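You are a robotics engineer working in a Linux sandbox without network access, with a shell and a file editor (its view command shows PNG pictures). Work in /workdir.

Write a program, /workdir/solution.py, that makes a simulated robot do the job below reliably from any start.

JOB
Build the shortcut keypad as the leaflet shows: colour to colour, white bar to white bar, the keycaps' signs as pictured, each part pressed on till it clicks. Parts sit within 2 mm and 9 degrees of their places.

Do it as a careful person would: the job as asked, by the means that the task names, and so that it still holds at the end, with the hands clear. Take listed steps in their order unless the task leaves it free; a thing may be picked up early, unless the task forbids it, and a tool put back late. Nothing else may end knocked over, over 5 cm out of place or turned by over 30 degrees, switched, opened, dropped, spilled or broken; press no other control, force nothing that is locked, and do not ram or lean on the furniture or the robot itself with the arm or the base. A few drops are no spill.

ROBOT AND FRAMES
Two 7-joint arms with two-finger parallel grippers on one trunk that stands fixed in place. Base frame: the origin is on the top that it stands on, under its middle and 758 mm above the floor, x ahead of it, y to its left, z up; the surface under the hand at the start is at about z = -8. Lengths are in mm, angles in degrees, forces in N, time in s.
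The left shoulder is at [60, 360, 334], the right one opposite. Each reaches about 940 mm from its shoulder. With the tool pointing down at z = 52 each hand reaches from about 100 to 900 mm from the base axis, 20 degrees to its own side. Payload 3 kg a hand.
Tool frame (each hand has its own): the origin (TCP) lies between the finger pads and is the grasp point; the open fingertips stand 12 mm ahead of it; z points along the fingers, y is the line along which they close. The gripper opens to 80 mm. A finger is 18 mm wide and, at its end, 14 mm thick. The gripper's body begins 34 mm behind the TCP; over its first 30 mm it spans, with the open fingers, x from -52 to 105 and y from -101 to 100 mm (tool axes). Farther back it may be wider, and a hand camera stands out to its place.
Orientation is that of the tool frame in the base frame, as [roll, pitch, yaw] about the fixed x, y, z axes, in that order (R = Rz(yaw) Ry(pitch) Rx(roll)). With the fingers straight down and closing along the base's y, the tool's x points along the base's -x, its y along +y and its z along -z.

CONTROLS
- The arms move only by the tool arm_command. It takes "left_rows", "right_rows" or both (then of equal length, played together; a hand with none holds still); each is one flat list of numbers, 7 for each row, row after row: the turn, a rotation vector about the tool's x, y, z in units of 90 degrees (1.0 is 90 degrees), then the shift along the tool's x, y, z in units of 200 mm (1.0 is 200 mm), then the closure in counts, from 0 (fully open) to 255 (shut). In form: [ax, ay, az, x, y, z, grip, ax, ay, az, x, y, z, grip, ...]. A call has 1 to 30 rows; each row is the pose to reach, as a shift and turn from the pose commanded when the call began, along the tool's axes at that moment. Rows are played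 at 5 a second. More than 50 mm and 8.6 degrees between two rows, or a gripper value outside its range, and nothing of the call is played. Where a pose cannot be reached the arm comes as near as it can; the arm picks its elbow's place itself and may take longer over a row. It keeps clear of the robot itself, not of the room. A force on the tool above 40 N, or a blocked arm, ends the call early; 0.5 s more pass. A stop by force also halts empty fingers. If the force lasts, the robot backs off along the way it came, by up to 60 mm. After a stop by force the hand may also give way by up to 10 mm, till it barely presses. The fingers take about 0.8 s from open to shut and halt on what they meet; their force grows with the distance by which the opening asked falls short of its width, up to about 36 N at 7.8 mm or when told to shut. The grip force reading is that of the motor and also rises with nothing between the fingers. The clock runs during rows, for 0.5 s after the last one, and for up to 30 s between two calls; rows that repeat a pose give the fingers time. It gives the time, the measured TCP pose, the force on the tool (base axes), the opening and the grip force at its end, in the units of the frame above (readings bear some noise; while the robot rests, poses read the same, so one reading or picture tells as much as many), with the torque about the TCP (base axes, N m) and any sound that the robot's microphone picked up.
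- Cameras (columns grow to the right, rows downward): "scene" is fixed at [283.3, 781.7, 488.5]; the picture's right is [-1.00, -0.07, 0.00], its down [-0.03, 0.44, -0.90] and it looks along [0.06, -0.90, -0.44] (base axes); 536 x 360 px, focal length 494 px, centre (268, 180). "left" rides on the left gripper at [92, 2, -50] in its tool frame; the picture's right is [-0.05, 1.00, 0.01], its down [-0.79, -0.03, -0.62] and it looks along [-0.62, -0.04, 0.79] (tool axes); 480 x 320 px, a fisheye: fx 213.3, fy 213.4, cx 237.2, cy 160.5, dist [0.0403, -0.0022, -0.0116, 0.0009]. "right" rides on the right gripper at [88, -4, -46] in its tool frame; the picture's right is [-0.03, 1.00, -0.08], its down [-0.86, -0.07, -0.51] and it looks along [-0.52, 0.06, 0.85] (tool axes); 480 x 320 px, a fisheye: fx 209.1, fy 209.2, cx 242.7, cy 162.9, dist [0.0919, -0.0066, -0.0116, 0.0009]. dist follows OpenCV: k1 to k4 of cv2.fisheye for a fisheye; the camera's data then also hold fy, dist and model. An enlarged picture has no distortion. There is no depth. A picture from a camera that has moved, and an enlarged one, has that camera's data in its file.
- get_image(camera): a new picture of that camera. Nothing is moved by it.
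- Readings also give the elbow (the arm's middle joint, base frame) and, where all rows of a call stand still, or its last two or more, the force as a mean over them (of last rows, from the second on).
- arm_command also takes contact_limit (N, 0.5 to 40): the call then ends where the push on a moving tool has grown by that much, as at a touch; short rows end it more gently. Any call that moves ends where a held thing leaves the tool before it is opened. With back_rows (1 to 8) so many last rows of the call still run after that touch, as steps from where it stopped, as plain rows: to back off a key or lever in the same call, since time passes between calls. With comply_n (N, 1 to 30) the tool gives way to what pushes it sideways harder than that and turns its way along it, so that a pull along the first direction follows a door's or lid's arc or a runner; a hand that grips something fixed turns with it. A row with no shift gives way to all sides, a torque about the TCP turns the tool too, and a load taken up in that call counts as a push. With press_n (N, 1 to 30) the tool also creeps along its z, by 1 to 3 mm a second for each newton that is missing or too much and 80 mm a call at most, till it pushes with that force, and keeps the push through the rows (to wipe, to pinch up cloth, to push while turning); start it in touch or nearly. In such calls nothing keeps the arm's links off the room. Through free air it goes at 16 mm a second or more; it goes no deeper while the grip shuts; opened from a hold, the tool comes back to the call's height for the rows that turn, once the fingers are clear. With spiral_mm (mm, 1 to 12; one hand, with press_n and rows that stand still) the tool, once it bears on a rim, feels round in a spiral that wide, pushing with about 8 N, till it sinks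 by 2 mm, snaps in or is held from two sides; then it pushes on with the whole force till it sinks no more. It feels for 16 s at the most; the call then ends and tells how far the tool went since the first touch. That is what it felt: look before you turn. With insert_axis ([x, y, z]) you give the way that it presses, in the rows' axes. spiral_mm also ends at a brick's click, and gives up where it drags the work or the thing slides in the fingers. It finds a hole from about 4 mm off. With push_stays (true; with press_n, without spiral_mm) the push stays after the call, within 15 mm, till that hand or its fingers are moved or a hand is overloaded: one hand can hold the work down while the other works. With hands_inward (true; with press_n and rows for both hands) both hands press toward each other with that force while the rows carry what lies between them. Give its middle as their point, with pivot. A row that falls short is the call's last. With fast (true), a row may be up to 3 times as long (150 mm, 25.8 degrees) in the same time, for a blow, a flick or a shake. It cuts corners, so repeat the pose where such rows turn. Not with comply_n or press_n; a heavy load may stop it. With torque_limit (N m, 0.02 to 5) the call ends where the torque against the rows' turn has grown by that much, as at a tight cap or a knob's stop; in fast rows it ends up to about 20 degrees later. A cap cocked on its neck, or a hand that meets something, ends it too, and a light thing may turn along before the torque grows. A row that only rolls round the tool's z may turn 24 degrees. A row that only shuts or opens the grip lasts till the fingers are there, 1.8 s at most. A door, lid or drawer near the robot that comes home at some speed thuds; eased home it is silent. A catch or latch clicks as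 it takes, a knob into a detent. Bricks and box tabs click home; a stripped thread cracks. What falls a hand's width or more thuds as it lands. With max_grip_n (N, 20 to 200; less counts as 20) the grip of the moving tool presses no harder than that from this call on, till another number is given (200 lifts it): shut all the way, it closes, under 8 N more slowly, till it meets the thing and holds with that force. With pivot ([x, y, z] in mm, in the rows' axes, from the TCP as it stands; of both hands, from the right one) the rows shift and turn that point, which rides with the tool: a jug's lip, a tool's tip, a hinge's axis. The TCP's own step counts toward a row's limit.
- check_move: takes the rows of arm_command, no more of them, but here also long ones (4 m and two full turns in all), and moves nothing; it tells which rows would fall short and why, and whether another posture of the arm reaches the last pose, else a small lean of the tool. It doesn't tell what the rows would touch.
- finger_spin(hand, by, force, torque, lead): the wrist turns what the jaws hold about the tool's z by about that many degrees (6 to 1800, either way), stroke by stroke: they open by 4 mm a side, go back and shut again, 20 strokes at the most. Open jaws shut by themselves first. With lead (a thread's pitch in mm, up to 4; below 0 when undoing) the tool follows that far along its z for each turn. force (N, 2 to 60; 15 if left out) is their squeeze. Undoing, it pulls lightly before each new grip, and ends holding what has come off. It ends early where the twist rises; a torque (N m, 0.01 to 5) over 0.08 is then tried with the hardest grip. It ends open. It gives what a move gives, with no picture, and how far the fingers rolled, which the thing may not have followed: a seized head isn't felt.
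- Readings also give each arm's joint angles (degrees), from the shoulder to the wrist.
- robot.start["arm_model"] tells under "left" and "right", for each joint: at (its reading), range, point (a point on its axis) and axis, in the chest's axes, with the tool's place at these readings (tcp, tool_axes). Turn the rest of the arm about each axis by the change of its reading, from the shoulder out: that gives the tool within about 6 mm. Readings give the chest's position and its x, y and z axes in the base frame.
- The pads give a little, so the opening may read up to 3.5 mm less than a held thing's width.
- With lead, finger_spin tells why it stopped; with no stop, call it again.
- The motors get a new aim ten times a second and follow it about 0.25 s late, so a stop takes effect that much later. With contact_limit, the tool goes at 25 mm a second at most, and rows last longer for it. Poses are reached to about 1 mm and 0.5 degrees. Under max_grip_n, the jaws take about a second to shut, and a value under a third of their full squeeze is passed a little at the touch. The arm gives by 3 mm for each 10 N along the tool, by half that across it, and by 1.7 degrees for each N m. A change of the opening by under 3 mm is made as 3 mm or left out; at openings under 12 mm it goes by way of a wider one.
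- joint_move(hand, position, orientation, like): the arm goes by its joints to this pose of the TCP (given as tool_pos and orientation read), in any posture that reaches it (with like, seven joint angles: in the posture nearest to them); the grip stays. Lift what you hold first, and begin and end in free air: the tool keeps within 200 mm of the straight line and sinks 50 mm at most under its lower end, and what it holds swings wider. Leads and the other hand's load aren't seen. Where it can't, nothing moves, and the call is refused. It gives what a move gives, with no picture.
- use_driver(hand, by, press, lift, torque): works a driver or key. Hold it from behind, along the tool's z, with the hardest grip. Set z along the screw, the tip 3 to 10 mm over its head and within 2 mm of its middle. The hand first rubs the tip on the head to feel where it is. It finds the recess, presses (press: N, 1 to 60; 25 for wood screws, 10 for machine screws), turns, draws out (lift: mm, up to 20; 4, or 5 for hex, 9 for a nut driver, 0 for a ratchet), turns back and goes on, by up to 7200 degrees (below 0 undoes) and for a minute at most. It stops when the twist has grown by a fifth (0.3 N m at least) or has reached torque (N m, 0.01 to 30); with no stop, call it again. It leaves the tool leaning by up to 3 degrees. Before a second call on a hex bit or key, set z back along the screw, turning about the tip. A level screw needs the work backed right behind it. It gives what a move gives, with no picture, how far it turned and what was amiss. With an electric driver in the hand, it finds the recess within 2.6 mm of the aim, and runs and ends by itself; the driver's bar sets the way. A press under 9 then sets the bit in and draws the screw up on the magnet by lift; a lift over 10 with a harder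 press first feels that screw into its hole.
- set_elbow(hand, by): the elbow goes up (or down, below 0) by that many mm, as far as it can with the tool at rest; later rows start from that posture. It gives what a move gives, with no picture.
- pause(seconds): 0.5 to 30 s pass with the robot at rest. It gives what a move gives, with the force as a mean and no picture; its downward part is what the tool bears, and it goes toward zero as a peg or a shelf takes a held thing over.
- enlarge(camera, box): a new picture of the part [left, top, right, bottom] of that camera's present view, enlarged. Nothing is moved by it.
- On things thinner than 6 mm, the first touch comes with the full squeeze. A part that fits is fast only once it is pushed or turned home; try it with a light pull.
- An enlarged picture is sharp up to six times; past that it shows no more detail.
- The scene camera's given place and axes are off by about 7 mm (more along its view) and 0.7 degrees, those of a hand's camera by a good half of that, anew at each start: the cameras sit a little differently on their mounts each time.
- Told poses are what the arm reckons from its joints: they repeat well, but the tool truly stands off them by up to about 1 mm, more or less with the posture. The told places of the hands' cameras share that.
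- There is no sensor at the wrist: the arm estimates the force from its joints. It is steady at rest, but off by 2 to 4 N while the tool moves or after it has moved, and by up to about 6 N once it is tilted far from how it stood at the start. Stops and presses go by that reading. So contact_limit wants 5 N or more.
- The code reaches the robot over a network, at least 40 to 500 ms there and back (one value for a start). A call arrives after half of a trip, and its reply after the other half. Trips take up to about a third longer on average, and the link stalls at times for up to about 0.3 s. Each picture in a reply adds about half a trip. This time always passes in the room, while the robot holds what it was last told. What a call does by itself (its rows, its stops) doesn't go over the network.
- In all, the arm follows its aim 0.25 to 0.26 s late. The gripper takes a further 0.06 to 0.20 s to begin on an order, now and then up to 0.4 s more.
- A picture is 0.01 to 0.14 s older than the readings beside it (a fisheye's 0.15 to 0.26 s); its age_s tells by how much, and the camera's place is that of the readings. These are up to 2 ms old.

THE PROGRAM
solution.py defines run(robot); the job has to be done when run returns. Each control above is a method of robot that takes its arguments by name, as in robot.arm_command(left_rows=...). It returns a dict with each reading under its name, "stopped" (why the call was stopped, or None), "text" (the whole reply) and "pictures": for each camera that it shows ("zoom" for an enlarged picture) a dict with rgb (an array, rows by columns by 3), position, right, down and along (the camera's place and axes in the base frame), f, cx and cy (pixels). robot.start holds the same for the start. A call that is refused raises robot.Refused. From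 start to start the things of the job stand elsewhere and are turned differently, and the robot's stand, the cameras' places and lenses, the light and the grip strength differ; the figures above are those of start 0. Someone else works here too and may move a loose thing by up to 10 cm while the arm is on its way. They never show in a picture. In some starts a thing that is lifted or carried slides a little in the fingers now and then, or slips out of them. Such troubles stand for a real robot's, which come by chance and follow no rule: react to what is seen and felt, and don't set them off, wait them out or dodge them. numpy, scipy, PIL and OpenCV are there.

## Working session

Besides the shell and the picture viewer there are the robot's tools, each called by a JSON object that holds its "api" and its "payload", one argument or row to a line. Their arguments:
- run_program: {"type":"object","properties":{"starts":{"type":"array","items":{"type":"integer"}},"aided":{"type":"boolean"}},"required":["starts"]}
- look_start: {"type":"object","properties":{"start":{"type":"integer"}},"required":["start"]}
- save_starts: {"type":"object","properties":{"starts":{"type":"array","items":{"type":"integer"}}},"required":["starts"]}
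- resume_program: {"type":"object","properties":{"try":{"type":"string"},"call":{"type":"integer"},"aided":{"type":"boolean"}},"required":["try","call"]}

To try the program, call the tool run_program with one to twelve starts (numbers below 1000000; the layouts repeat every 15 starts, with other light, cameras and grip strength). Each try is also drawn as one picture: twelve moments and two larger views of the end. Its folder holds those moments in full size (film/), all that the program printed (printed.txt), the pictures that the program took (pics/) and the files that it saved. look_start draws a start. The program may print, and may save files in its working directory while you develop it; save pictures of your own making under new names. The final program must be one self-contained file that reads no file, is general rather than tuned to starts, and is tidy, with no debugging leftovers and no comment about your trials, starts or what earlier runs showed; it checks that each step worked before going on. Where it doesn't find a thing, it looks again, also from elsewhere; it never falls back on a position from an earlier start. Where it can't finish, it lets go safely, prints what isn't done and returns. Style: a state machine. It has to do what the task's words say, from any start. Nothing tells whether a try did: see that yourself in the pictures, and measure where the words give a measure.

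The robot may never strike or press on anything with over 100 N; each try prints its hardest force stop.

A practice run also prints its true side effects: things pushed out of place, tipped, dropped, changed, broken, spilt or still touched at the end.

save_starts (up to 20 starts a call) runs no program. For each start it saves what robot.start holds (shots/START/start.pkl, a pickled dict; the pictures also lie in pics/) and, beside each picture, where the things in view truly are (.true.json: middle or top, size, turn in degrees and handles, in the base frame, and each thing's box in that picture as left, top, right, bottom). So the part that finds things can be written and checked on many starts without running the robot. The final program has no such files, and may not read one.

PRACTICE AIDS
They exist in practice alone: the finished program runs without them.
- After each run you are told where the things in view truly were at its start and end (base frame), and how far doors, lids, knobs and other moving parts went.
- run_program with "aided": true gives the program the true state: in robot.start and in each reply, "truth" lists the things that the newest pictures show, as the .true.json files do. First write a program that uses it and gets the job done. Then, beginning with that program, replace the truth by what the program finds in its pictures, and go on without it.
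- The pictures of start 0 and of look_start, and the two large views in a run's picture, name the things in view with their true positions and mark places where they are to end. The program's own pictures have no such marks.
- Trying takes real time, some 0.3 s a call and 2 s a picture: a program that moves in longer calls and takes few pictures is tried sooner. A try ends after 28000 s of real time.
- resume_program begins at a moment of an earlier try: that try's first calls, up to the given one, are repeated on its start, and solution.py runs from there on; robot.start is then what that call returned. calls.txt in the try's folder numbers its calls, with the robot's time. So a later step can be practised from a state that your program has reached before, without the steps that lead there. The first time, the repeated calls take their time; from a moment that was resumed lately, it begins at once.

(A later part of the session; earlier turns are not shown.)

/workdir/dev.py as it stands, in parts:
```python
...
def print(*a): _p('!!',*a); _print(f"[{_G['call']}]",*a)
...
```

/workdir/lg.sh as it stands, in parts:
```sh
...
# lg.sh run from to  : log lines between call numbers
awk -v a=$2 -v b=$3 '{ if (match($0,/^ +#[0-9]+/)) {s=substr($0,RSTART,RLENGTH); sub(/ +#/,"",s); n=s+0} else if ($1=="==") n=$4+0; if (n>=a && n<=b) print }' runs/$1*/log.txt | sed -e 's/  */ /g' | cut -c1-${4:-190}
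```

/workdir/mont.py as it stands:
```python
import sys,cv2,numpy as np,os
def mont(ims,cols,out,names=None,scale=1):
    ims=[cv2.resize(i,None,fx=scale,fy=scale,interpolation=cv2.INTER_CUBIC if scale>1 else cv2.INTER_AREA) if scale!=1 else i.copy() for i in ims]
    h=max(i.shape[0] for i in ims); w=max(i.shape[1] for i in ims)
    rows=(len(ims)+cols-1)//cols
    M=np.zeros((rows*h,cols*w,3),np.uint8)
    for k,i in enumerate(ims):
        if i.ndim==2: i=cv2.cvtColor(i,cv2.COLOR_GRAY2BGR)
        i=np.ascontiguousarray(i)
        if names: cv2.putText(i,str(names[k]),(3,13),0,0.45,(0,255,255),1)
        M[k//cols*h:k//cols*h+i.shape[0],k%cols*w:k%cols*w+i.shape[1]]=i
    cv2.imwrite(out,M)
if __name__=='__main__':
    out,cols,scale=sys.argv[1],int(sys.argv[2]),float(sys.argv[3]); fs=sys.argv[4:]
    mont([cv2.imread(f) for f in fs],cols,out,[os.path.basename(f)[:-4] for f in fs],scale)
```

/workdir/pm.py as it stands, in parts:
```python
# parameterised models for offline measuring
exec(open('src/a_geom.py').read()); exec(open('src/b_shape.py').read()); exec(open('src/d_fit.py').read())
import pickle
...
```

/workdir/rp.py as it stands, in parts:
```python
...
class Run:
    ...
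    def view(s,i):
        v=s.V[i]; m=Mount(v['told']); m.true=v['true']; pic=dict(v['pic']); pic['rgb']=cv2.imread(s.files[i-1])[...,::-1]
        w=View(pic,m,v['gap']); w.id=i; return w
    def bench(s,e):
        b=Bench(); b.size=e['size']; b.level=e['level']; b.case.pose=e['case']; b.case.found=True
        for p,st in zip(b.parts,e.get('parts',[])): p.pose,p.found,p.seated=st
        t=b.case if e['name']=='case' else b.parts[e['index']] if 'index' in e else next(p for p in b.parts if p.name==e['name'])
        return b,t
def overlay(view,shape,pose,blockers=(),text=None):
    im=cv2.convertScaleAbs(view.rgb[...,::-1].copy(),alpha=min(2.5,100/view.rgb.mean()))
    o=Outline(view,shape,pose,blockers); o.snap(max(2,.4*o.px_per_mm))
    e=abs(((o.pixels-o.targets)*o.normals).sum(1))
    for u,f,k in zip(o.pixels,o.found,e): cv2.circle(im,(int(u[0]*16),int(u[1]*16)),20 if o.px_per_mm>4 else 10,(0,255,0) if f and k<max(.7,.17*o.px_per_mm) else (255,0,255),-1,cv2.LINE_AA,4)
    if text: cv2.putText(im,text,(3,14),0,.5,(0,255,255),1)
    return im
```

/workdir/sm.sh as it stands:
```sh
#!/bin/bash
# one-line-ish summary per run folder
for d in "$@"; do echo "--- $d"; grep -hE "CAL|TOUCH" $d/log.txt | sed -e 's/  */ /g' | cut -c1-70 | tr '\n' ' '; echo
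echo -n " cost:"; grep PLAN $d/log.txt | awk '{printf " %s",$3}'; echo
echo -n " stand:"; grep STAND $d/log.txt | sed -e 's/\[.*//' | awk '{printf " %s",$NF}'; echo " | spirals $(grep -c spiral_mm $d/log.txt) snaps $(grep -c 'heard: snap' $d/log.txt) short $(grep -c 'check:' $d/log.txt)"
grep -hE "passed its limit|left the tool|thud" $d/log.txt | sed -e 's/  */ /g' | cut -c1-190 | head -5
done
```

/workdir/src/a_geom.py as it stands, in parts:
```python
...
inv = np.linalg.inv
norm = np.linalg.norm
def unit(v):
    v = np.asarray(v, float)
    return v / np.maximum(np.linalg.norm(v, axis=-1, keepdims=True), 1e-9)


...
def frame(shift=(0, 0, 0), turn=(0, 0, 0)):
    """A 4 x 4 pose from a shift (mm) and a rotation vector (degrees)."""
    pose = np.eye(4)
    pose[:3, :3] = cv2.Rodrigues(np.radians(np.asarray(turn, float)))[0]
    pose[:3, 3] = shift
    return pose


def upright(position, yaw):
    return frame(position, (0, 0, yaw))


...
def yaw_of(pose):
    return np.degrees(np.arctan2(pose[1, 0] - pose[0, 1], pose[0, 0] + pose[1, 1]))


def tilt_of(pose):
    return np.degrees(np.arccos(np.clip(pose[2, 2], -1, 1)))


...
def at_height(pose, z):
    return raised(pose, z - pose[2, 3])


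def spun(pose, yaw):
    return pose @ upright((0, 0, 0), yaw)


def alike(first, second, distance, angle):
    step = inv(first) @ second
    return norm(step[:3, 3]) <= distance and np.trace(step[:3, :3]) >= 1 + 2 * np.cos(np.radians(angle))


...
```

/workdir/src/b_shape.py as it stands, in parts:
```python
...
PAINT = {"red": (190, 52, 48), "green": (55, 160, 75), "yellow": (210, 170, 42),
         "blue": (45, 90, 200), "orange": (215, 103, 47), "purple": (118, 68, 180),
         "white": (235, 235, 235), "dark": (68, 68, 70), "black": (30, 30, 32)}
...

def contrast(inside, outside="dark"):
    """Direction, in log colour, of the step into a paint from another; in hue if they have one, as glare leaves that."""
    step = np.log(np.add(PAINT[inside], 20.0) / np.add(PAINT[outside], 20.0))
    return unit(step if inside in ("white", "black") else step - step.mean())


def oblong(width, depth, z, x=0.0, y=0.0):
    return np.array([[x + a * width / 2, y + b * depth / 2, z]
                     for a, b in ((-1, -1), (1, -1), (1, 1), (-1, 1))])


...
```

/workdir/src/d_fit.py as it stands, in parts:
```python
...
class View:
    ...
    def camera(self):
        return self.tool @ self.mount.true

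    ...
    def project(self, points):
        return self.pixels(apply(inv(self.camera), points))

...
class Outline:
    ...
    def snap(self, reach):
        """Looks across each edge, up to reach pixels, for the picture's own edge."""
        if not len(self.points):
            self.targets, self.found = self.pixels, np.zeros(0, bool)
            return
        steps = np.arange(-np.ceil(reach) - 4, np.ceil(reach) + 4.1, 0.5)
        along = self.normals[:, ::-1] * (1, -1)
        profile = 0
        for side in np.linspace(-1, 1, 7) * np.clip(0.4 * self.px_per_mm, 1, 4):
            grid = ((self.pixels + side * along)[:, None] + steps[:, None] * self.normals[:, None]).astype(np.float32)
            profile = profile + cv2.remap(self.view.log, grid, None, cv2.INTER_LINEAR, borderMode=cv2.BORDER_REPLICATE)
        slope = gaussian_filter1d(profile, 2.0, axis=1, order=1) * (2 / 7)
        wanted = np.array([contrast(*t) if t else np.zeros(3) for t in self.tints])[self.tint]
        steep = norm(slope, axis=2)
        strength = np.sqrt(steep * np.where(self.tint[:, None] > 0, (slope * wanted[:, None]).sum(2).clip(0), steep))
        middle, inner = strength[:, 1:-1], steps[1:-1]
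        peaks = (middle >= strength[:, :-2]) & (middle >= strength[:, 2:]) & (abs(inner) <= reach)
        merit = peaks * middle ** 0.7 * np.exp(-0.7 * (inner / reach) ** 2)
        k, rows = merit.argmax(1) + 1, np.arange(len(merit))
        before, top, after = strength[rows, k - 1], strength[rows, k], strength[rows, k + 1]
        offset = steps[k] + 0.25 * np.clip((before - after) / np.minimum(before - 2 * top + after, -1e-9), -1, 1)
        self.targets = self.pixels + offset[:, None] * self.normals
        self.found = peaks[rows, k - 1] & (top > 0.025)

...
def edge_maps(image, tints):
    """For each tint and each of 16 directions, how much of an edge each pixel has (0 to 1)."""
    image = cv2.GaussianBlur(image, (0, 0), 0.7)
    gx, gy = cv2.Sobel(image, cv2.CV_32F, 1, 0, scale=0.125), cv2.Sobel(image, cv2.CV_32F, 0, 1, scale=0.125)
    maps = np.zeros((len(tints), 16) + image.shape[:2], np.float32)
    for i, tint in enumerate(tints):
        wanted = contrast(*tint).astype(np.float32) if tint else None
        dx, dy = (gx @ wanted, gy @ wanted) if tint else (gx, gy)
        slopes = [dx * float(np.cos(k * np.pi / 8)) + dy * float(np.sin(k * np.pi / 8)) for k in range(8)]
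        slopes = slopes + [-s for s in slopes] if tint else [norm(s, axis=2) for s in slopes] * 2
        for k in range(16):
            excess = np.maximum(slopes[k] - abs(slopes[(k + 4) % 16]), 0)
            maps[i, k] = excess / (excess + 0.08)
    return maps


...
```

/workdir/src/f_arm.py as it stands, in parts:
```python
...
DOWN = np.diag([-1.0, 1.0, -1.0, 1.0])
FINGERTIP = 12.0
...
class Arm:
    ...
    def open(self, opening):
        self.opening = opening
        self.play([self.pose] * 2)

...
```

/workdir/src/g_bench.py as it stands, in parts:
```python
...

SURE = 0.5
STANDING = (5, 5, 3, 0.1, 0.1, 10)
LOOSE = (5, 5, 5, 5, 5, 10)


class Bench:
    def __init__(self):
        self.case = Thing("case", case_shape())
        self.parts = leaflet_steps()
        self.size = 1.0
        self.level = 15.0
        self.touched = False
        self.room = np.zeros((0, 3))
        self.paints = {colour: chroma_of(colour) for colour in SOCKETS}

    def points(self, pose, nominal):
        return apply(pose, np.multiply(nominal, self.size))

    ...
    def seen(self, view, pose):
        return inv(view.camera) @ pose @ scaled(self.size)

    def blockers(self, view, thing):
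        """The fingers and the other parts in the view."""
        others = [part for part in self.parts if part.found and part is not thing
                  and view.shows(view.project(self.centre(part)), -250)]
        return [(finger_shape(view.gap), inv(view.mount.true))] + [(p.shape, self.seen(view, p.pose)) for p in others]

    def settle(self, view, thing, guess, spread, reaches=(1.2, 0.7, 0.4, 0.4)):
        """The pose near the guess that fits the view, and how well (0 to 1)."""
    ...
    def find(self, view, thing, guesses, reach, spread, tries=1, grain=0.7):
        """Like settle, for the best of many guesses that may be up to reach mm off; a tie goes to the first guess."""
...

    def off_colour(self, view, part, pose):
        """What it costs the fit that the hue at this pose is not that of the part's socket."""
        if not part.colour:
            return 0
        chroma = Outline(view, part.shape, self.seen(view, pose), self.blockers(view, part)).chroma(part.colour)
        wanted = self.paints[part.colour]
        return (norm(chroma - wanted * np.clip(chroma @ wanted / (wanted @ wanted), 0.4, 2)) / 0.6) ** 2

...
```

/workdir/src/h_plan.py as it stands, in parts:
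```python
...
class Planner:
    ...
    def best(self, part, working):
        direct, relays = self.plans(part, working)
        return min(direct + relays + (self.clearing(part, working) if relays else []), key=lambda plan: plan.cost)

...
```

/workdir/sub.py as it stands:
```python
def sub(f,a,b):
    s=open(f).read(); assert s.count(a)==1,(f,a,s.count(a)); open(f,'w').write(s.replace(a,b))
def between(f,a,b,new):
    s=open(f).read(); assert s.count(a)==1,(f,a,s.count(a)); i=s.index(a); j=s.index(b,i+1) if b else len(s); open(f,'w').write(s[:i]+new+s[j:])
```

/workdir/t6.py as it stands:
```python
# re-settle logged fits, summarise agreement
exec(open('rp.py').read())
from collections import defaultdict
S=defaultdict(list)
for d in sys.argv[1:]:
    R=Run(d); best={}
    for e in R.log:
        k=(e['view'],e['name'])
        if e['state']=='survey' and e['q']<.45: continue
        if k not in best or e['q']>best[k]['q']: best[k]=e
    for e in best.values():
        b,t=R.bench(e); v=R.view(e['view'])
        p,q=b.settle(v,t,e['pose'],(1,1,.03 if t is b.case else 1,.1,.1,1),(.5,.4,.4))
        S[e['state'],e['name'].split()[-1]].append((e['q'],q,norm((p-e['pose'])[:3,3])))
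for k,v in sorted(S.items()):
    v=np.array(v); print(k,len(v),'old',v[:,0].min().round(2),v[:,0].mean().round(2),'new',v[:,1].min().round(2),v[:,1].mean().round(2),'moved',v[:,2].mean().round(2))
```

View /workdir/start0/pics/000_scene.png

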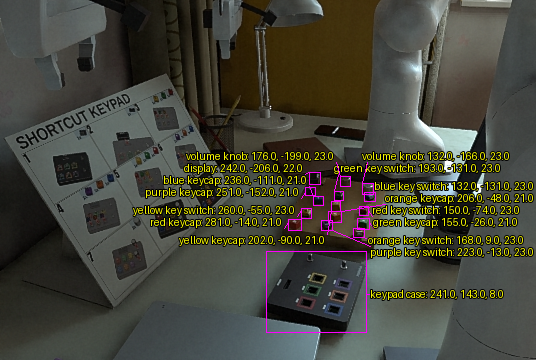

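```bash
cd /workdir && ./sm.sh runs/023_*; grep -h "!!" runs/023_start19/log.txt | cut -c1-200; grep -n -B6 -A3 "103" runs/023_start19/log.txt | grep -B6 -A3 "limit" | sed -e 's/  */ /g' | cut -c1-220 | head -40
```

```text
--- runs/023_start16
 CAL 6 [-1.94 1.93 -9.56][-0.1 -0.1 0.2] 0.9912121619416138 8.91150087  TOUCH -1.46 8.91  CAL 6 [ 0.5 -6.16 10.56][ 0.4 -0.2 -0.1] 0.9916909494227112 8.9115008 
 cost: 0.0 0.0 0.0 0.3 1.6 2.2 4.1 0.1 4.0 4.0 4.0 4.0 4.0 4.0 4.0 4.0
 stand: -0.12 -0.02 -0.38 -0.23 -0.01 | spirals 0 snaps 6 short 20
--- runs/023_start18
 CAL 6 [ 0.26 -2.35 -3.68][ 0. -0.2 0.1] 1.002892943827766 11.81417003  TOUCH 0.99 12.8 
 cost: 3.8 6.7 7.8 6.8 7.8 4.9 9.8 6.8
 stand: | spirals 0 snaps 0 short 32
--- runs/023_start19
 CAL 6 [ 3.29 -2.96 -6.05][ 0.5 -0.1 0. ] 0.9923726268073717 18.321662  TOUCH 1.38 19.7  CAL 6 [-1.68 -6.13 -1.13][-0.1 -0.4 -0. ] 0.9923527725908154 19.52185  TOUCH -0.12 19.4 
 cost: 1.0 0.0 0.0 1.0 0.0 0.1 0.0 0.0 0.6 0.1 0.0 0.1 0.1 1.8 0.0 0.3 0.0 0.0 0.0 0.0 0.0 87.3 91.0 87.0 0.0 0.0 0.0
 stand: -0.2 -0.13 0.02 0.05 -0.03 -0.03 -0.05 0.09 0.06 0.22 0.03 0.05 -0.06 -0.15 0.08 | spirals 5 snaps 15 short 1
 #392 4r [320.5, -174.6, 46.3] F [-0.2, 2.3, 5.8] gap 0.0 ['stopped in row 2 (left hand): the force on the tool passed its limit at 103 N (the readings are from after the']
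!! Setback in grip: stopped in row 2 (left hand): the force on the tool passed its limit at 103 N (the readings are from after the stop); the commanded pose is now the measured one
 #591 4r [465.3, -236.1, 78.6] F [0.2, 0.6, -0.1] gap 29.3 ['stopped in row 4 (left hand): the force on the tool passed its limit at 40 N (the readings are from after the ']
!! Setback in approach: stopped in row 4 (left hand): the force on the tool passed its limit at 40 N (the readings are from after the stop); the commanded pose is now the measured one
--- runs/023_start20
 CAL 6 [-0.52 0.87 6.46][-0.1 0.3 0. ] 1.015715312880487 17.8467453511 
 cost: 0.2 0.1 3.0 0.0 0.1 0.0 0.9 0.0 0.0 0.4 0.5 0.1 0.0 20.6 72.7 103.9 60.6 292.3 69.3 85.3 122.2 6.7 110.5 56.5
 stand: 0.22 0.17 0.03 0.53 -0.02 -0.09 1.1 -0.05 -0.45 -0.08 0.16 | spirals 4 snaps 9 short 0
 #437 4r [253.2, 195.0, 61.2] F [-1.3, 0.8, 0.3] gap 0.0 ['hardest press of base, trunk or arm so far: 33 N', 'stopped in row 4 (right hand): the held thing left the tool; the commanded pose
!! Setback in grip: stopped in row 4 (right hand): the held thing left the tool; the commanded pose is now the measured one
--- runs/023_start21
 CAL 6 [-0.06 -0.24 -0.96][-0.3 -0. -0.6] 0.9625842349812445 12.595476  TOUCH 0.7 13.3 
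 cost: 0.0 0.3 0.0 0.0 0.2 3.0 0.0 0.0 0.0 0.0 0.0 0.0 0.0 0.0 0.0 0.0 0.0 0.0 0.0 0.0
 stand: -0.3 -0.07 -0.0 -0.08 -0.19 0.15 0.04 0.35 -0.16 -0.06 0.05 0.16 0.06 0.09 0.1 | spirals 4 snaps 15 short 1
--- runs/023_start30
 CAL 6 [-1.4 3.02 3.26][ 0.2 -0.1 -0.1] 1.0078970811360095 12.15376223  TOUCH -0.35 11.8  TOUCH 0.68 11.8  CAL 6 [-1.82 -2.95 6.07][ 0. -0.5 -0.2] 1.0089918524382826 11.8 
 cost: 0.0 0.0 0.0 3.3 0.3 0.0 1.8 3.1 3.4 4.3 0.3 0.0 0.2 3.0 7.0 7.0 7.0 7.0 7.0 7.0 7.0
 stand: -0.06 -0.19 -0.06 0.0 0.02 0.01 1.2 -0.42 0.15 | spirals 1 snaps 8 short 22
!! Setback in touch: the arm fell short of its pose
!! Setback in carry: the orange switch has slid too far
!! Setback in press: the green keycap does not go in
!! Setback in grip: stopped in row 2 (left hand): the force on the tool passed its limit at 103 N (the readings are from after the stop); the commanded pose is now the measured one
!! Setback in approach: the orange keycap is not where it was
!! Setback in approach: stopped in row 4 (left hand): the force on the tool passed its limit at 40 N (the readings are from after the stop); the commanded pose is now the measured one
!! Setback in approach: the knob is not where it was
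!! Setback in grip: the way down to the knob is blocked
!! Setback in grip: the way down to the knob is blocked
!! The keypad is built.
513- PLAN cost 0.0 left yaw 0 rest None twist -7 radius 592 hand 86 fingers [26.01 38.08]
--
561-== grip call 387 t=400 real=452 left green keycap
562- #388 3r [321.6, -173.2, 55.6] F [-1.5, -0.1, 0.4] gap 26.7 
563- #389 3r [320.2, -172.9, 56.0] F [-1.0, 1.2, 1.2] gap 26.7 
564- CENTRE 0.6 [ 320.73 -173.16 35.77] calls 2 first [-1.53 -1.04] left [-0.53 0.26]
565- #390 10r {'contact_limit': 5} [320.3, -172.4, 35.4] F [0.5, -0.6, 2.3] gap 26.7 
566- #391 2r [320.2, -173.1, 37.1] F [-1.4, 1.1, 3.5] gap 15.6 
567: #392 4r [320.5, -174.6, 46.3] F [-0.2, 2.3, 5.8] gap 0.0 ['stopped in row 2 (left hand): the force on the tool passed its limit at 103 N (the readings are from after the']
568:!! Setback in grip: stopped in row 2 (left hand): the force on the tool passed its limit at 103 N (the readings are from after the stop); the commanded pose is now the measured one
569-== recover call 392 t=407 real=458 left green keycap
570- #393 3r [319.8, -173.8, 61.7] F [-1.0, -0.2, -0.8] gap 0.0 
571- #394 2r [319.8, -173.8, 61.6] F [-1.0, -0.2, -0.8] gap 30.0 
```

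```bash
cd /workdir && for s in 16 18 20 30; do echo "-- $s"; grep -h "!!" runs/023_start$s/log.txt | cut -c1-150 | uniq -c; done; python t6.py 018_start17 023_start16 023_start19 023_start20 023_start21 023_start30
```

```text
-- 16
      8 !! Setback in prepare: row 1 steps farther than a row can; nothing moved
      1 !! Not fitted: orange switch, blue switch, yellow keycap, green keycap, red keycap, purple keycap, orange keycap, blue keycap, knob, knob
-- 18
      2 !! Setback in calibrate: no way leads there
      1 !! Setback in finish: no way leads there
      1 !! Not fitted: display, yellow switch, green switch, red switch, purple switch, orange switch, blue switch, yellow keycap, green keycap, red keycap, p
-- 20
      1 !! Setback in touch: stopped in row 4 (right hand): the arm was blocked (forearm on something outside); the commanded pose is now the measured one
      4 !! Setback in press: the arm fell short of its pose
      1 !! Setback in grip: stopped in row 4 (right hand): the held thing left the tool; the commanded pose is now the measured one
      1 !! Setback in grip: the way down to the green keycap is blocked
      1 !! Not fitted: green keycap, red keycap, purple keycap, orange keycap, blue keycap, knob, knob
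-- 30
      1 !! Setback in carry: no way leads there
      2 !! Setback in grip: the way down to the green keycap is blocked
      6 !! Setback in prepare: the arm fell short of its pose
      1 !! Not fitted: green keycap, red keycap, purple keycap, orange keycap, blue keycap, knob, knob
('align', 'case') 72 old 0.71 0.92 new 0.71 0.94 moved 0.04
('align', 'display') 6 old 0.69 0.88 new 0.69 0.88 moved 0.09
('align', 'keycap') 24 old 0.52 0.87 new 0.53 0.89 moved 0.31
('align', 'knob') 6 old 0.92 0.96 new 0.92 0.96 moved 0.02
('align', 'switch') 36 old 0.83 0.95 new 0.83 0.95 moved 0.19
('approach', 'display') 12 old 0.69 0.91 new 0.68 0.91 moved 0.03
('approach', 'keycap') 71 old 0.37 0.8 new 0.37 0.81 moved 0.09
('approach', 'knob') 21 old 0.05 0.82 new 0.05 0.82 moved 0.02
('approach', 'switch') 85 old 0.86 0.96 new 0.86 0.96 moved 0.02
('calibrate', 'case') 53 old 0.55 0.93 new 0.55 0.93 moved 0.0
('carry', 'case') 71 old 0.61 0.95 new 0.63 0.95 moved 0.02
('carry', 'display') 6 old 0.65 0.86 new 0.63 0.85 moved 0.08
('carry', 'keycap') 23 old 0.57 0.87 new 0.49 0.89 moved 0.39
('carry', 'knob') 6 old 0.84 0.92 new 0.84 0.92 moved 0.04
('carry', 'switch') 36 old 0.45 0.92 new 0.45 0.92 moved 0.2
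('check', 'case') 68 old 0.59 0.93 new 0.67 0.94 moved 0.03
('check', 'display') 6 old 0.85 0.92 new 0.89 0.93 moved 0.08
('check', 'keycap') 20 old 0.81 0.87 new 0.81 0.88 moved 0.09
('check', 'knob') 6 old 0.74 0.83 new 0.74 0.83 moved 0.01
('check', 'switch') 36 old 0.89 0.96 new 0.9 0.96 moved 0.03
('scout', 'case') 6 old 0.95 0.99 new 0.92 0.99 moved 0.01
('survey', 'display') 7 old 0.53 0.79 new 0.53 0.79 moved 0.11
('survey', 'keycap') 52 old 0.45 0.77 new 0.4 0.78 moved 0.15
('survey', 'knob') 11 old 0.48 0.63 new 0.45 0.62 moved 0.07
('survey', 'switch') 46 old 0.46 0.78 new 0.5 0.78 moved 0.08
```

```bash
cd /workdir && cat > t10.py <<'E'
# worst fits per state/kind as montage
exec(open('rp.py').read())
kind=sys.argv[1]; L=[]
for d in sys.argv[2:]:
    R=Run(d); best={}
    for e in R.log:
        k=(e['view'],e['name'])
        if e['state']=='survey' or kind not in e['name']: continue
        if k not in best or e['q']>best[k]['q']: best[k]=e
    L+=[(e['q'],d,R,e) for e in best.values()]
L.sort(key=lambda x:x[0]); fs=[]
for i,(q,d,R,e) in enumerate(L[:12]):
    b,t=R.bench(e); v=R.view(e['view'])
    p,q2=b.settle(v,t,e['pose'],(1,1,1,1,1,1),(.5,.4,.4))
    im=overlay(v,t.shape,b.seen(v,p),b.blockers(v,t))
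    c=v.project(b.points(p,t.middle)); r=int(16*v.f/norm(p[:3,3]-v.camera[:3,3]))
    im=cv2.resize(cv2.getRectSubPix(im,(2*r,2*r),tuple(map(float,c))),(330,330))
    cv2.putText(im,f"{d[-2:]} v{e['view']} {e['state'][:5]} {q:.2f}>{q2:.2f}",(3,14),0,.5,(0,255,255),1)
    fs.append(im)
cv2.imwrite('v/m.png',np.vstack([np.hstack(fs[k:k+4]) for k in (0,4,8)]))
E
python t10.py keycap 018_start17 023_start19 023_start20 023_start21 023_start30
```

```text
(no output)
```

View /workdir/v/m.png

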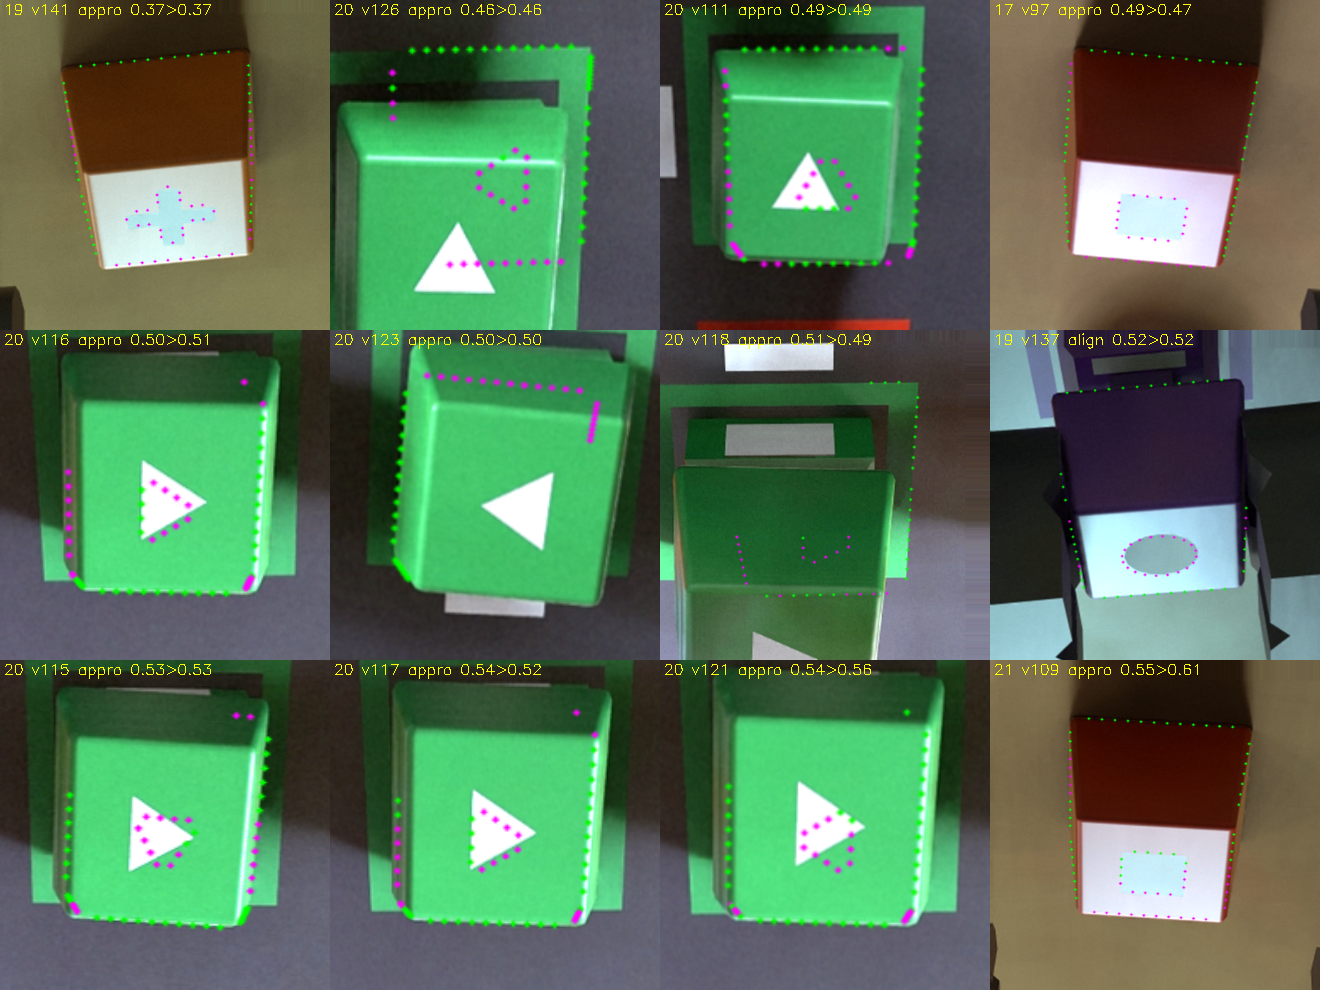

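```bash
cd /workdir && cp -r src src_023 && cat > e.py <<'E'
from sub import *
between('src/b_shape.py','def contrast(','def oblong(','''def contrasts(inside, outside="dark"):
    """Directions, in log colour, of the step into a paint from another: in plain light and under glare."""
    step = np.log(np.add(PAINT[inside], 20.0) / np.add(PAINT[outside], 20.0))
    hue = step - step.mean()
    return unit([step if inside in ("white", "black") else hue, hue if norm(hue) > 0.1 else step])


''')
sub('src/d_fit.py','''        wanted = np.array([contrast(*t) if t else np.zeros(3) for t in self.tints])[self.tint]
        steep = norm(slope, axis=2)
        strength = np.sqrt(steep * np.where(self.tint[:, None] > 0, (slope * wanted[:, None]).sum(2).clip(0), steep))
''','''        wanted = np.array([contrasts(*t).T if t else np.zeros((3, 2)) for t in self.tints])[self.tint]
        steep = norm(slope, axis=2)
        strength = np.sqrt(steep * np.maximum((slope @ wanted).max(2), np.where(self.tint[:, None], FLOOR, 1) * steep))
''')
sub('src/d_fit.py','contrast(*tint).astype','contrasts(*tint)[0].astype')
E
python e.py; cat > t11.py <<'E'
# true vs displaced agreement
exec(open('rp.py').read())
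from collections import defaultdict
rng=np.random.default_rng(0)
items=[]
for d in ('018_start17','023_start19','023_start21','023_start30','023_start16'):
    R=Run(d); best={}
    for e in R.log:
        k=(e['view'],e['name'])
        if e['state'] in('survey','scout','calibrate'): continue
        if k not in best or e['q']>best[k]['q']: best[k]=e
    items+=[(R,e) for e in best.values() if e['q']>.3 and (e['name']!='case' or rng.random()<.3)]
S=defaultdict(list)
for R,e in items:
    b,t=R.bench(e); v=R.view(e['view']); a=rng.uniform(0,6.28); wrong=frame((4*np.cos(a),4*np.sin(a),0))@e['pose']
    for FLOOR in (0,.1,.25):
        p,q=b.settle(v,t,e['pose'],(1,1,.03 if t is b.case else 1,.5,.5,1),(.7,.5,.4))
        p2,q2=b.settle(v,t,wrong,(2,2,.03 if t is b.case else 2,.5,.5,3))
        S[e['name'].split()[-1],FLOOR].append((q,q2 if not alike(p,p2,1,5) else 0,norm((p-e['pose'])[:3,3])))
for k,v in sorted(S.items()):
    v=np.array(v); print(k,len(v),'true',np.percentile(v[:,0],[0,5,50]),'wrong',np.percentile(v[:,1],[50,95,100]),'moved',v[:,2].mean().round(2))
E
python t11.py
```

```text
('case', 0) 48 true [0.8  0.84 0.98] wrong [0.19 0.51 0.56] moved 0.04
('case', 0.1) 48 true [0.82 0.85 0.98] wrong [0.38 0.53 0.61] moved 0.04
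('case', 0.25) 48 true [0.82 0.84 0.98] wrong [0.36 0.53 0.56] moved 0.04
('display', 0) 25 true [0.65 0.72 0.91] wrong [0.33 0.47 0.55] moved 0.21
('display', 0.1) 25 true [0.65 0.72 0.91] wrong [0.37 0.47 0.55] moved 0.21
('display', 0.25) 25 true [0.65 0.72 0.91] wrong [0.39 0.5  0.55] moved 0.21
('keycap', 0) 115 true [0.59 0.76 0.92] wrong [0.26 0.52 0.87] moved 0.28
('keycap', 0.1) 115 true [0.59 0.76 0.95] wrong [0.28 0.54 0.62] moved 0.3
('keycap', 0.25) 115 true [0.59 0.74 0.96] wrong [0.29 0.57 0.66] moved 0.33
('knob', 0) 38 true [0.5  0.74 0.89] wrong [0.26 0.38 0.42] moved 0.03
('knob', 0.1) 38 true [0.5  0.74 0.89] wrong [0.26 0.38 0.42] moved 0.03
('knob', 0.25) 38 true [0.5  0.74 0.89] wrong [0.26 0.38 0.42] moved 0.03
('switch', 0) 152 true [0.45 0.88 0.97] wrong [0.28 0.49 0.57] moved 0.14
('switch', 0.1) 152 true [0.5  0.9  0.97] wrong [0.3  0.5  0.58] moved 0.14
('switch', 0.25) 152 true [0.51 0.9  0.97] wrong [0.31 0.51 0.6 ] moved 0.15
```

```bash
cd /workdir && sed -i 's/np.maximum((slope @ wanted).max(2), np.where(self.tint\[:, None\], FLOOR, 1) \* steep)/np.where(self.tint[:, None], (slope @ wanted).max(2).clip(0), steep)/' src/d_fit.py && grep -n "strength = " src/d_fit.py; for s in 21 19 20; do grep -B3 -A1 spiral_mm runs/023_start$s/log.txt | sed -e 's/  */ /g' -e "s/{'press_n.*2}//" | cut -c1-200; done | head -64
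```

```text
111:        strength = np.sqrt(steep * np.where(self.tint[:, None], (slope @ wanted).max(2).clip(0), steep))
 CENTRE 0.25 [318.11 158.52 26.77] calls 3 first [-0.71 0.38] left [-0.41 -0.02]
== press call 280 t=288 real=299 left blue switch
 #281 7r [317.8, 158.1, 31.0] F [-2.0, 3.9, 14.4] gap 13.4 
 #282 6r  [318.8, 158.8, 25.7] F [-1.4, 2.1, 3.5] gap 13.4 ['the left tool went since the first touch: [1.1, 0.6, -5.2]', 'heard: snap', 'stopped in row 6 (left hand): it sank and bears again, or is h
 #283 2r [318.8, 158.8, 25.9] F [-1.6, 0.3, 0.0] gap 13.4 
--
 CENTRE 0.25 [268.7 107.67 33.17] calls 3 first [-0.3 -0.37] left [ 0.2 -0.07]
== press call 329 t=340 real=354 left yellow keycap
 #330 6r [268.9, 107.4, 36.2] F [0.5, -0.8, 17.3] gap 14.3 
 #331 6r  [270.0, 109.2, 36.8] F [-2.9, 7.1, 9.5] gap 14.3 ['the left tool went since the first touch: [1.2, 1.8, 0.6]']
 #332 4r [270.7, 108.0, 37.6] F [0.0, 1.9, 2.5] gap 14.3 
--
 CENTRE 0.25 [263.28 146.74 32.67] calls 2 first [ 0.62 -0.14] left [-0.08 -0.04]
== press call 448 t=476 real=524 left purple keycap
 #449 6r [263.6, 146.6, 34.5] F [1.9, 1.3, 8.0] gap 15.4 
 #450 6r  [260.7, 147.8, 33.1] F [1.8, 3.0, 1.6] gap 15.4 ['the left tool went since the first touch: [-2.8, 1.1, -1.3]', 'heard: snap', 'stopped in row 6 (left hand): it sank and bears again, or is h
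 #451 2r [260.7, 147.8, 33.1] F [0.5, 2.0, 1.7] gap 15.4 
--
 CENTRE 0.25 [288.94 154.27 32.35] calls 3 first [-0.04 -0.37] left [-0.24 -0.47]
== press call 476 t=510 real=567 left orange keycap
 #477 6r [289.0, 154.1, 34.3] F [1.6, 1.9, 9.3] gap 15.4 
 #478 6r  [292.3, 158.5, 33.9] F [-5.2, 5.8, 11.3] gap 15.4 ['the left tool went since the first touch: [3.1, 4.6, -0.3]']
 #479 4r [292.3, 158.5, 33.7] F [-5.8, 7.0, 21.0] gap 15.4 
 CENTRE 0.25 [232.72 89.55 38.23] calls 1 first [-0.52 1.25] left [-0.02 0.05]
== press call 363 t=364 real=398 left green keycap
 #364 6r [232.7, 89.5, 43.1] F [-3.5, 3.8, 15.9] gap 15.7 
 #365 6r  [227.2, 94.1, 40.8] F [-3.9, -8.0, 9.4] gap 15.7 ['the left tool went since the first touch: [-5.5, 4.7, -2.4]']
 #366 4r [227.5, 95.5, 40.9] F [-1.5, -3.3, 0.7] gap 15.7 
--
 CENTRE 0.25 [234.52 44.82 38.83] calls 0 first [-0.22 -0.12] left [-0.22 -0.12]
== press call 477 t=490 real=550 left purple keycap
 #478 6r [234.3, 44.3, 42.6] F [-1.6, 4.1, 17.0] gap 15.8 
 #479 6r  [234.2, 45.6, 39.5] F [0.5, 0.7, 2.9] gap 15.8 ['the left tool went since the first touch: [-0.1, 1.2, -3.2]', 'heard: snap', 'stopped in row 6 (left hand): it sank and bears again, or is he
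 #480 2r [234.2, 45.6, 39.5] F [0.2, 0.3, 2.1] gap 15.8 
--
 CENTRE 0.25 [207.46 60.6 39.11] calls 3 first [-0.26 -0.1 ] left [ 0.94 -0.5 ]
== press call 523 t=527 real=590 left orange keycap
 #524 6r [208.6, 59.9, 42.8] F [-2.0, 2.5, 18.7] gap 15.8 
 #525 6r  [207.3, 64.4, 40.5] F [-1.0, 3.3, 6.9] gap 15.8 ['the left tool went since the first touch: [-1.3, 4.2, -2.1]']
 #526 4r [207.3, 64.3, 40.3] F [-2.1, 3.9, 14.9] gap 15.8 
--
 CENTRE 0.25 [302.02 84.53 36.69] calls 1 first [-0.22 0.27] left [0.08 0.07]
== press call 579 t=599 real=685 left knob
 #580 6r [302.0, 84.8, 45.6] F [-2.0, 0.3, 4.7] gap 19.3 
 #581 6r  [301.5, 85.6, 36.5] F [-0.7, -0.7, 1.4] gap 19.3 ['the left tool went since the first touch: [-0.4, 1.0, -8.9]', 'heard: snap', 'stopped in row 6 (left hand): it sank and bears again, or is 
 #582 2r [301.5, 85.6, 36.5] F [-0.5, -1.1, 0.5] gap 19.3 
--
 CENTRE 0.25 [274.59 36.77 36.3 ] calls 3 first [-0.19 -0.57] left [0.31 0.53]
== press call 688 t=710 real=781 right knob
 #689 6r [274.6, 37.4, 45.1] F [-2.3, -1.1, 4.9] gap 18.7 
 #690 6r  [274.1, 36.3, 36.3] F [-1.0, -1.2, -1.3] gap 18.7 ['the right tool went since the first touch: [-0.6, -1.0, -8.8]', 'heard: snap', 'stopped in row 6 (right hand): it sank and bears again, or
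 #691 2r [274.1, 36.3, 36.4] F [-1.5, -1.1, -1.9] gap 18.7 
 CENTRE 0.25 [277.09 227.26 30.93] calls 3 first [0.51 0.04] left [-0.59 -0.06]
== press call 201 t=256 real=258 right red switch
 #202 6r [277.0, 227.9, 35.5] F [-1.4, -4.8, 8.0] gap 14.0 ['hardest press of base, trunk or arm so far: 33 N']
 #203 6r  [274.5, 227.7, 30.6] F [-7.0, -3.2, 9.9] gap 14.0 ['the right tool went since the first touch: [-2.6, -0.2, -4.9]', 'hardest press of base, trunk or arm so far: 33 N']
 #204 4r [274.7, 227.8, 30.5] F [-6.1, -2.2, 13.3] gap 14.0 ['hardest press of base, trunk or arm so far: 33 N']
--
 CENTRE 0.25 [225.65 207.81 31.81] calls 2 first [-0.25 -1.11] left [ 0.05 -0.01]
== press call 305 t=403 real=421 right orange switch
 #306 7r [225.7, 208.0, 35.7] F [-2.2, -5.0, 7.1] gap 14.0 ['hardest press of base, trunk or arm so far: 33 N']
 #307 6r  [225.3, 206.3, 30.5] F [-0.4, 0.3, 7.0] gap 14.4 ['the right tool went since the first touch: [-0.4, -1.6, -5.1]', 'hardest press of base, trunk or arm so far: 33 N']
 #308 3r [225.2, 206.1, 30.5] F [0.2, 0.7, 4.0] gap 14.4 ['hardest press of base, trunk or arm so far: 33 N']
--
```

```bash
cd /workdir && cat > e.py <<'E'
from sub import *
f='src/g_bench.py'
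sub(f,'''LOOSE = (5, 5, 5, 5, 5, 10)
''','''LOOSE = (5, 5, 5, 3, 3, 5)
''')
sub(f,'''    def off_colour(self''','''    def levelled(self, view, thing, pose, by):
        """The pose moved along the line of sight till it is higher by this much."""
        middle = self.points(pose, thing.shape.table[:, :3].mean(0))
        sight = middle - view.camera[:3, 3]
        return frame(sight * by / sight[2]) @ pose

    def fathom(self, view, part, pose, spread):
        """Settles the part from several distances, as its outline tells that least."""
        return best(self.settle(view, part, self.levelled(view, part, pose, by), spread, (0.8, 0.6, 0.4, 0.4))
                    for by in (0, -0.8, 0.8, -1.8, 1.8))

    def find_standing(self, view, part, turns, reach):
        """The part near its last pose, on whichever level it stands."""
        fits, floors = [], self.level + self.size * np.array(FLOORS)
        for z in (part.pose[2, 3], *floors):
            if not fits or best(fits)[1] < CLEAR:
                fits.append(self.find(view, part, [at_height(spun(part.pose, turn), z) for turn in turns], reach, STANDING, 4))
        pose, agreement = self.fathom(view, part, best(fits)[0], STANDING)
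        error = min(floors - pose[2, 3], key=abs)
        pose = self.levelled(view, part, pose, error * (abs(error) < 1.8))
        return upright(pose[:3, 3], yaw_of(pose)), agreement

    def find_held(self, view, part, held):
        """The part in the fingers, in which it may have slid and swung from its pose held."""
        fits = [self.settle(view, part, view.tool @ held, LOOSE)]
        if fits[0][1] < CLEAR + 0.1:
            pads = frame((0, 0, FINGERTIP - 2))
            fits += [self.settle(view, part, view.tool @ pads @ frame((x, 0, z), (0, swing, 0)) @ inv(pads) @ held, LOOSE)
                     for x in (-4, -2, 0, 2, 4) for z in (0, 2.5) for swing in (-18, -9, 0, 9, 18)]
        return self.fathom(view, part, best(fits)[0], LOOSE)

    def off_colour(self''')
sub(f,'''SURE = 0.5
''','''SURE, CLEAR = 0.5, 0.75
''')
sub(f,'''class Bench:
''','''def best(fits):
    return max(fits, key=lambda fit: fit[1])


class Bench:
''')
sub('src/c_kit.py','''MARKS = ''','''FLOORS = (3.6, -0.3, -20.3, 10.1)  # the parts' board, the case's top, the desk, a seated switch's top
MARKS = ''')
E
python e.py; cat > t12.py <<'E'
exec(open('rp.py').read())
from collections import defaultdict
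for d in sys.argv[1:]:
    R=Run(d); seen=set(); S=defaultdict(list); foot={}
    for e in R.log:
        if e['name']=='case' or e['view'] in seen or e['state'] not in('approach','carry','align'): continue
        seen.add(e['view']); b,t=R.bench(e); v=R.view(e['view']); t0=time.time()
        if e['state']=='approach':
            foot[t.name]=e['pose'][2,3]
            p,q=b.fathom(v,t,e['pose'],STANDING); S[t.kind,'stand'].append(f'{p[2,3]-b.level-3.6*b.size:+.1f}'+('' if q>.8 else f'({q:.1f})'))
        else:
            if e['state']=='carry': ref=(inv(v.tool)@e['guess'])[2,3]+foot[t.name]-(b.level+3.6*b.size)
            p,q=b.find_held(v,t,inv(v.tool)@e['guess']); dz=ref-(inv(v.tool)@p)[2,3]
            S[t.kind,e['state']].append(f'{dz:+.1f}'+('' if q>.8 else f'({q:.1f})')+(f'[{tilt_of(inv(v.tool@DOWN)@p):.0f}]' if tilt_of(inv(v.tool@DOWN)@p)>2 else ''))
    print(d)
    for k,v in sorted(S.items()): print(' ',*k,*v)
E
python t12.py 018_start17 023_start19 023_start21 023_start30
```

```text
018_start17
  display align -0.2
  display carry -0.2
  display stand -0.1 -0.6
  keycap align +0.0 -0.6 +0.0 -0.3 -0.8 -0.8
  keycap carry +0.1 -0.7[2] +0.0(0.7) -0.3 -0.4 -1.2
  keycap stand +1.2 +0.8 +1.3 +0.7 -2.3(0.6) +0.6 +1.0 +1.1(0.7) +1.9 +1.0 +1.1 +0.7
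  knob align -0.8 -0.8
  knob carry -0.8 -0.8
  knob stand +0.1 +0.3 -0.6(0.5) +0.6
  switch align +0.1 +0.0 +0.3 +0.1 +0.1 -0.2
  switch carry +0.0 -0.1 +0.1 +0.1 -0.2 -0.3
  switch stand +0.3 -0.2 -0.3 +0.2 -0.1 +0.1 +0.0 -0.1 -0.1 -0.2 +0.3 +0.0
023_start19
  display align -0.2(0.7)[2]
  display carry -0.3(0.6)
  display stand -0.5 -0.7
  keycap align -0.2 -0.4 -0.4 -0.5 -0.1 +0.2 -0.9
  keycap carry -0.1 -0.1 +0.2[2] -0.4 -0.1 +0.2 -0.8
  keycap stand +1.0 +0.6 +0.9 +1.4 -2.1(0.7) -2.1(0.7) +0.2(0.8) +1.1 +0.2 +0.9 -0.1 +1.8 +0.7 +0.8 +0.1 +0.7 +1.0 +1.8 +1.0
  knob align -0.1 +0.0
  knob carry -0.0 +0.1
  knob stand -0.1 -0.3 +3.3(0.1) +0.3(0.8) -0.0(0.8) +0.7(0.7) -0.1 +0.4(0.7) +0.1
  switch align -0.1 +0.1 +0.2 -0.2 +0.1 -0.1
  switch carry -0.1 +0.0 +0.1 -0.1 +0.1 -0.2 -0.2
  switch stand +0.1 -0.2 -0.3 -0.4 -0.3 -0.4 +0.2 -0.8 -0.5 -0.2 -0.1 -0.2 -0.1 +0.2 -0.0
023_start21
  display align -0.5
  display carry -0.4
  display stand -0.0 +0.0
  keycap align +0.6 +0.2 +0.1 +0.6[5] -0.3 -0.3 +0.1 -2.0[5]
  keycap carry +0.7 +0.3 +0.3 +0.6[5] -0.1 +0.3 -0.3[2]
  keycap stand +1.2 +0.2 +1.6 +1.1 +0.6 -0.3(0.6) +1.3 +0.6 +0.8 -0.0(0.8) +1.8 +0.8 +1.6 +0.8 +1.3 +0.4
  knob align -0.1 -0.2
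  knob carry -0.0 -0.2
  knob stand +0.2 -0.1 +0.0 +0.0 -0.0 +0.2 +0.1 -0.2
  switch align +0.3 +0.1 +0.1 +0.3 +0.1 +1.1 +1.1
  switch carry +0.3 +0.1 +0.1 +0.1 -0.1 +1.1
  switch stand -0.1 -0.1 +0.2 +0.1 -0.1 -0.2 +0.5 -0.4 -0.2 -0.3 +0.1 -0.1 +0.3 -0.1
023_start30
  display align -0.5
  display carry -0.5
  display stand -0.3 -0.0
  keycap align -1.3
  keycap carry -1.4
  keycap stand -0.5 -0.3 +0.7 +0.4 +0.7 +0.3
  switch align -0.1 +0.4 +0.3 -0.3 +0.0 -0.6
  switch carry -0.1 +0.2 +0.4 -0.2 -0.0 -0.6
  switch stand +0.4 -0.3 -0.2 -0.7 -0.2 -0.4 -0.2 -0.4 +0.1 -0.3 +0.2 -0.2 -0.6 -0.4 +0.0 -0.4
```

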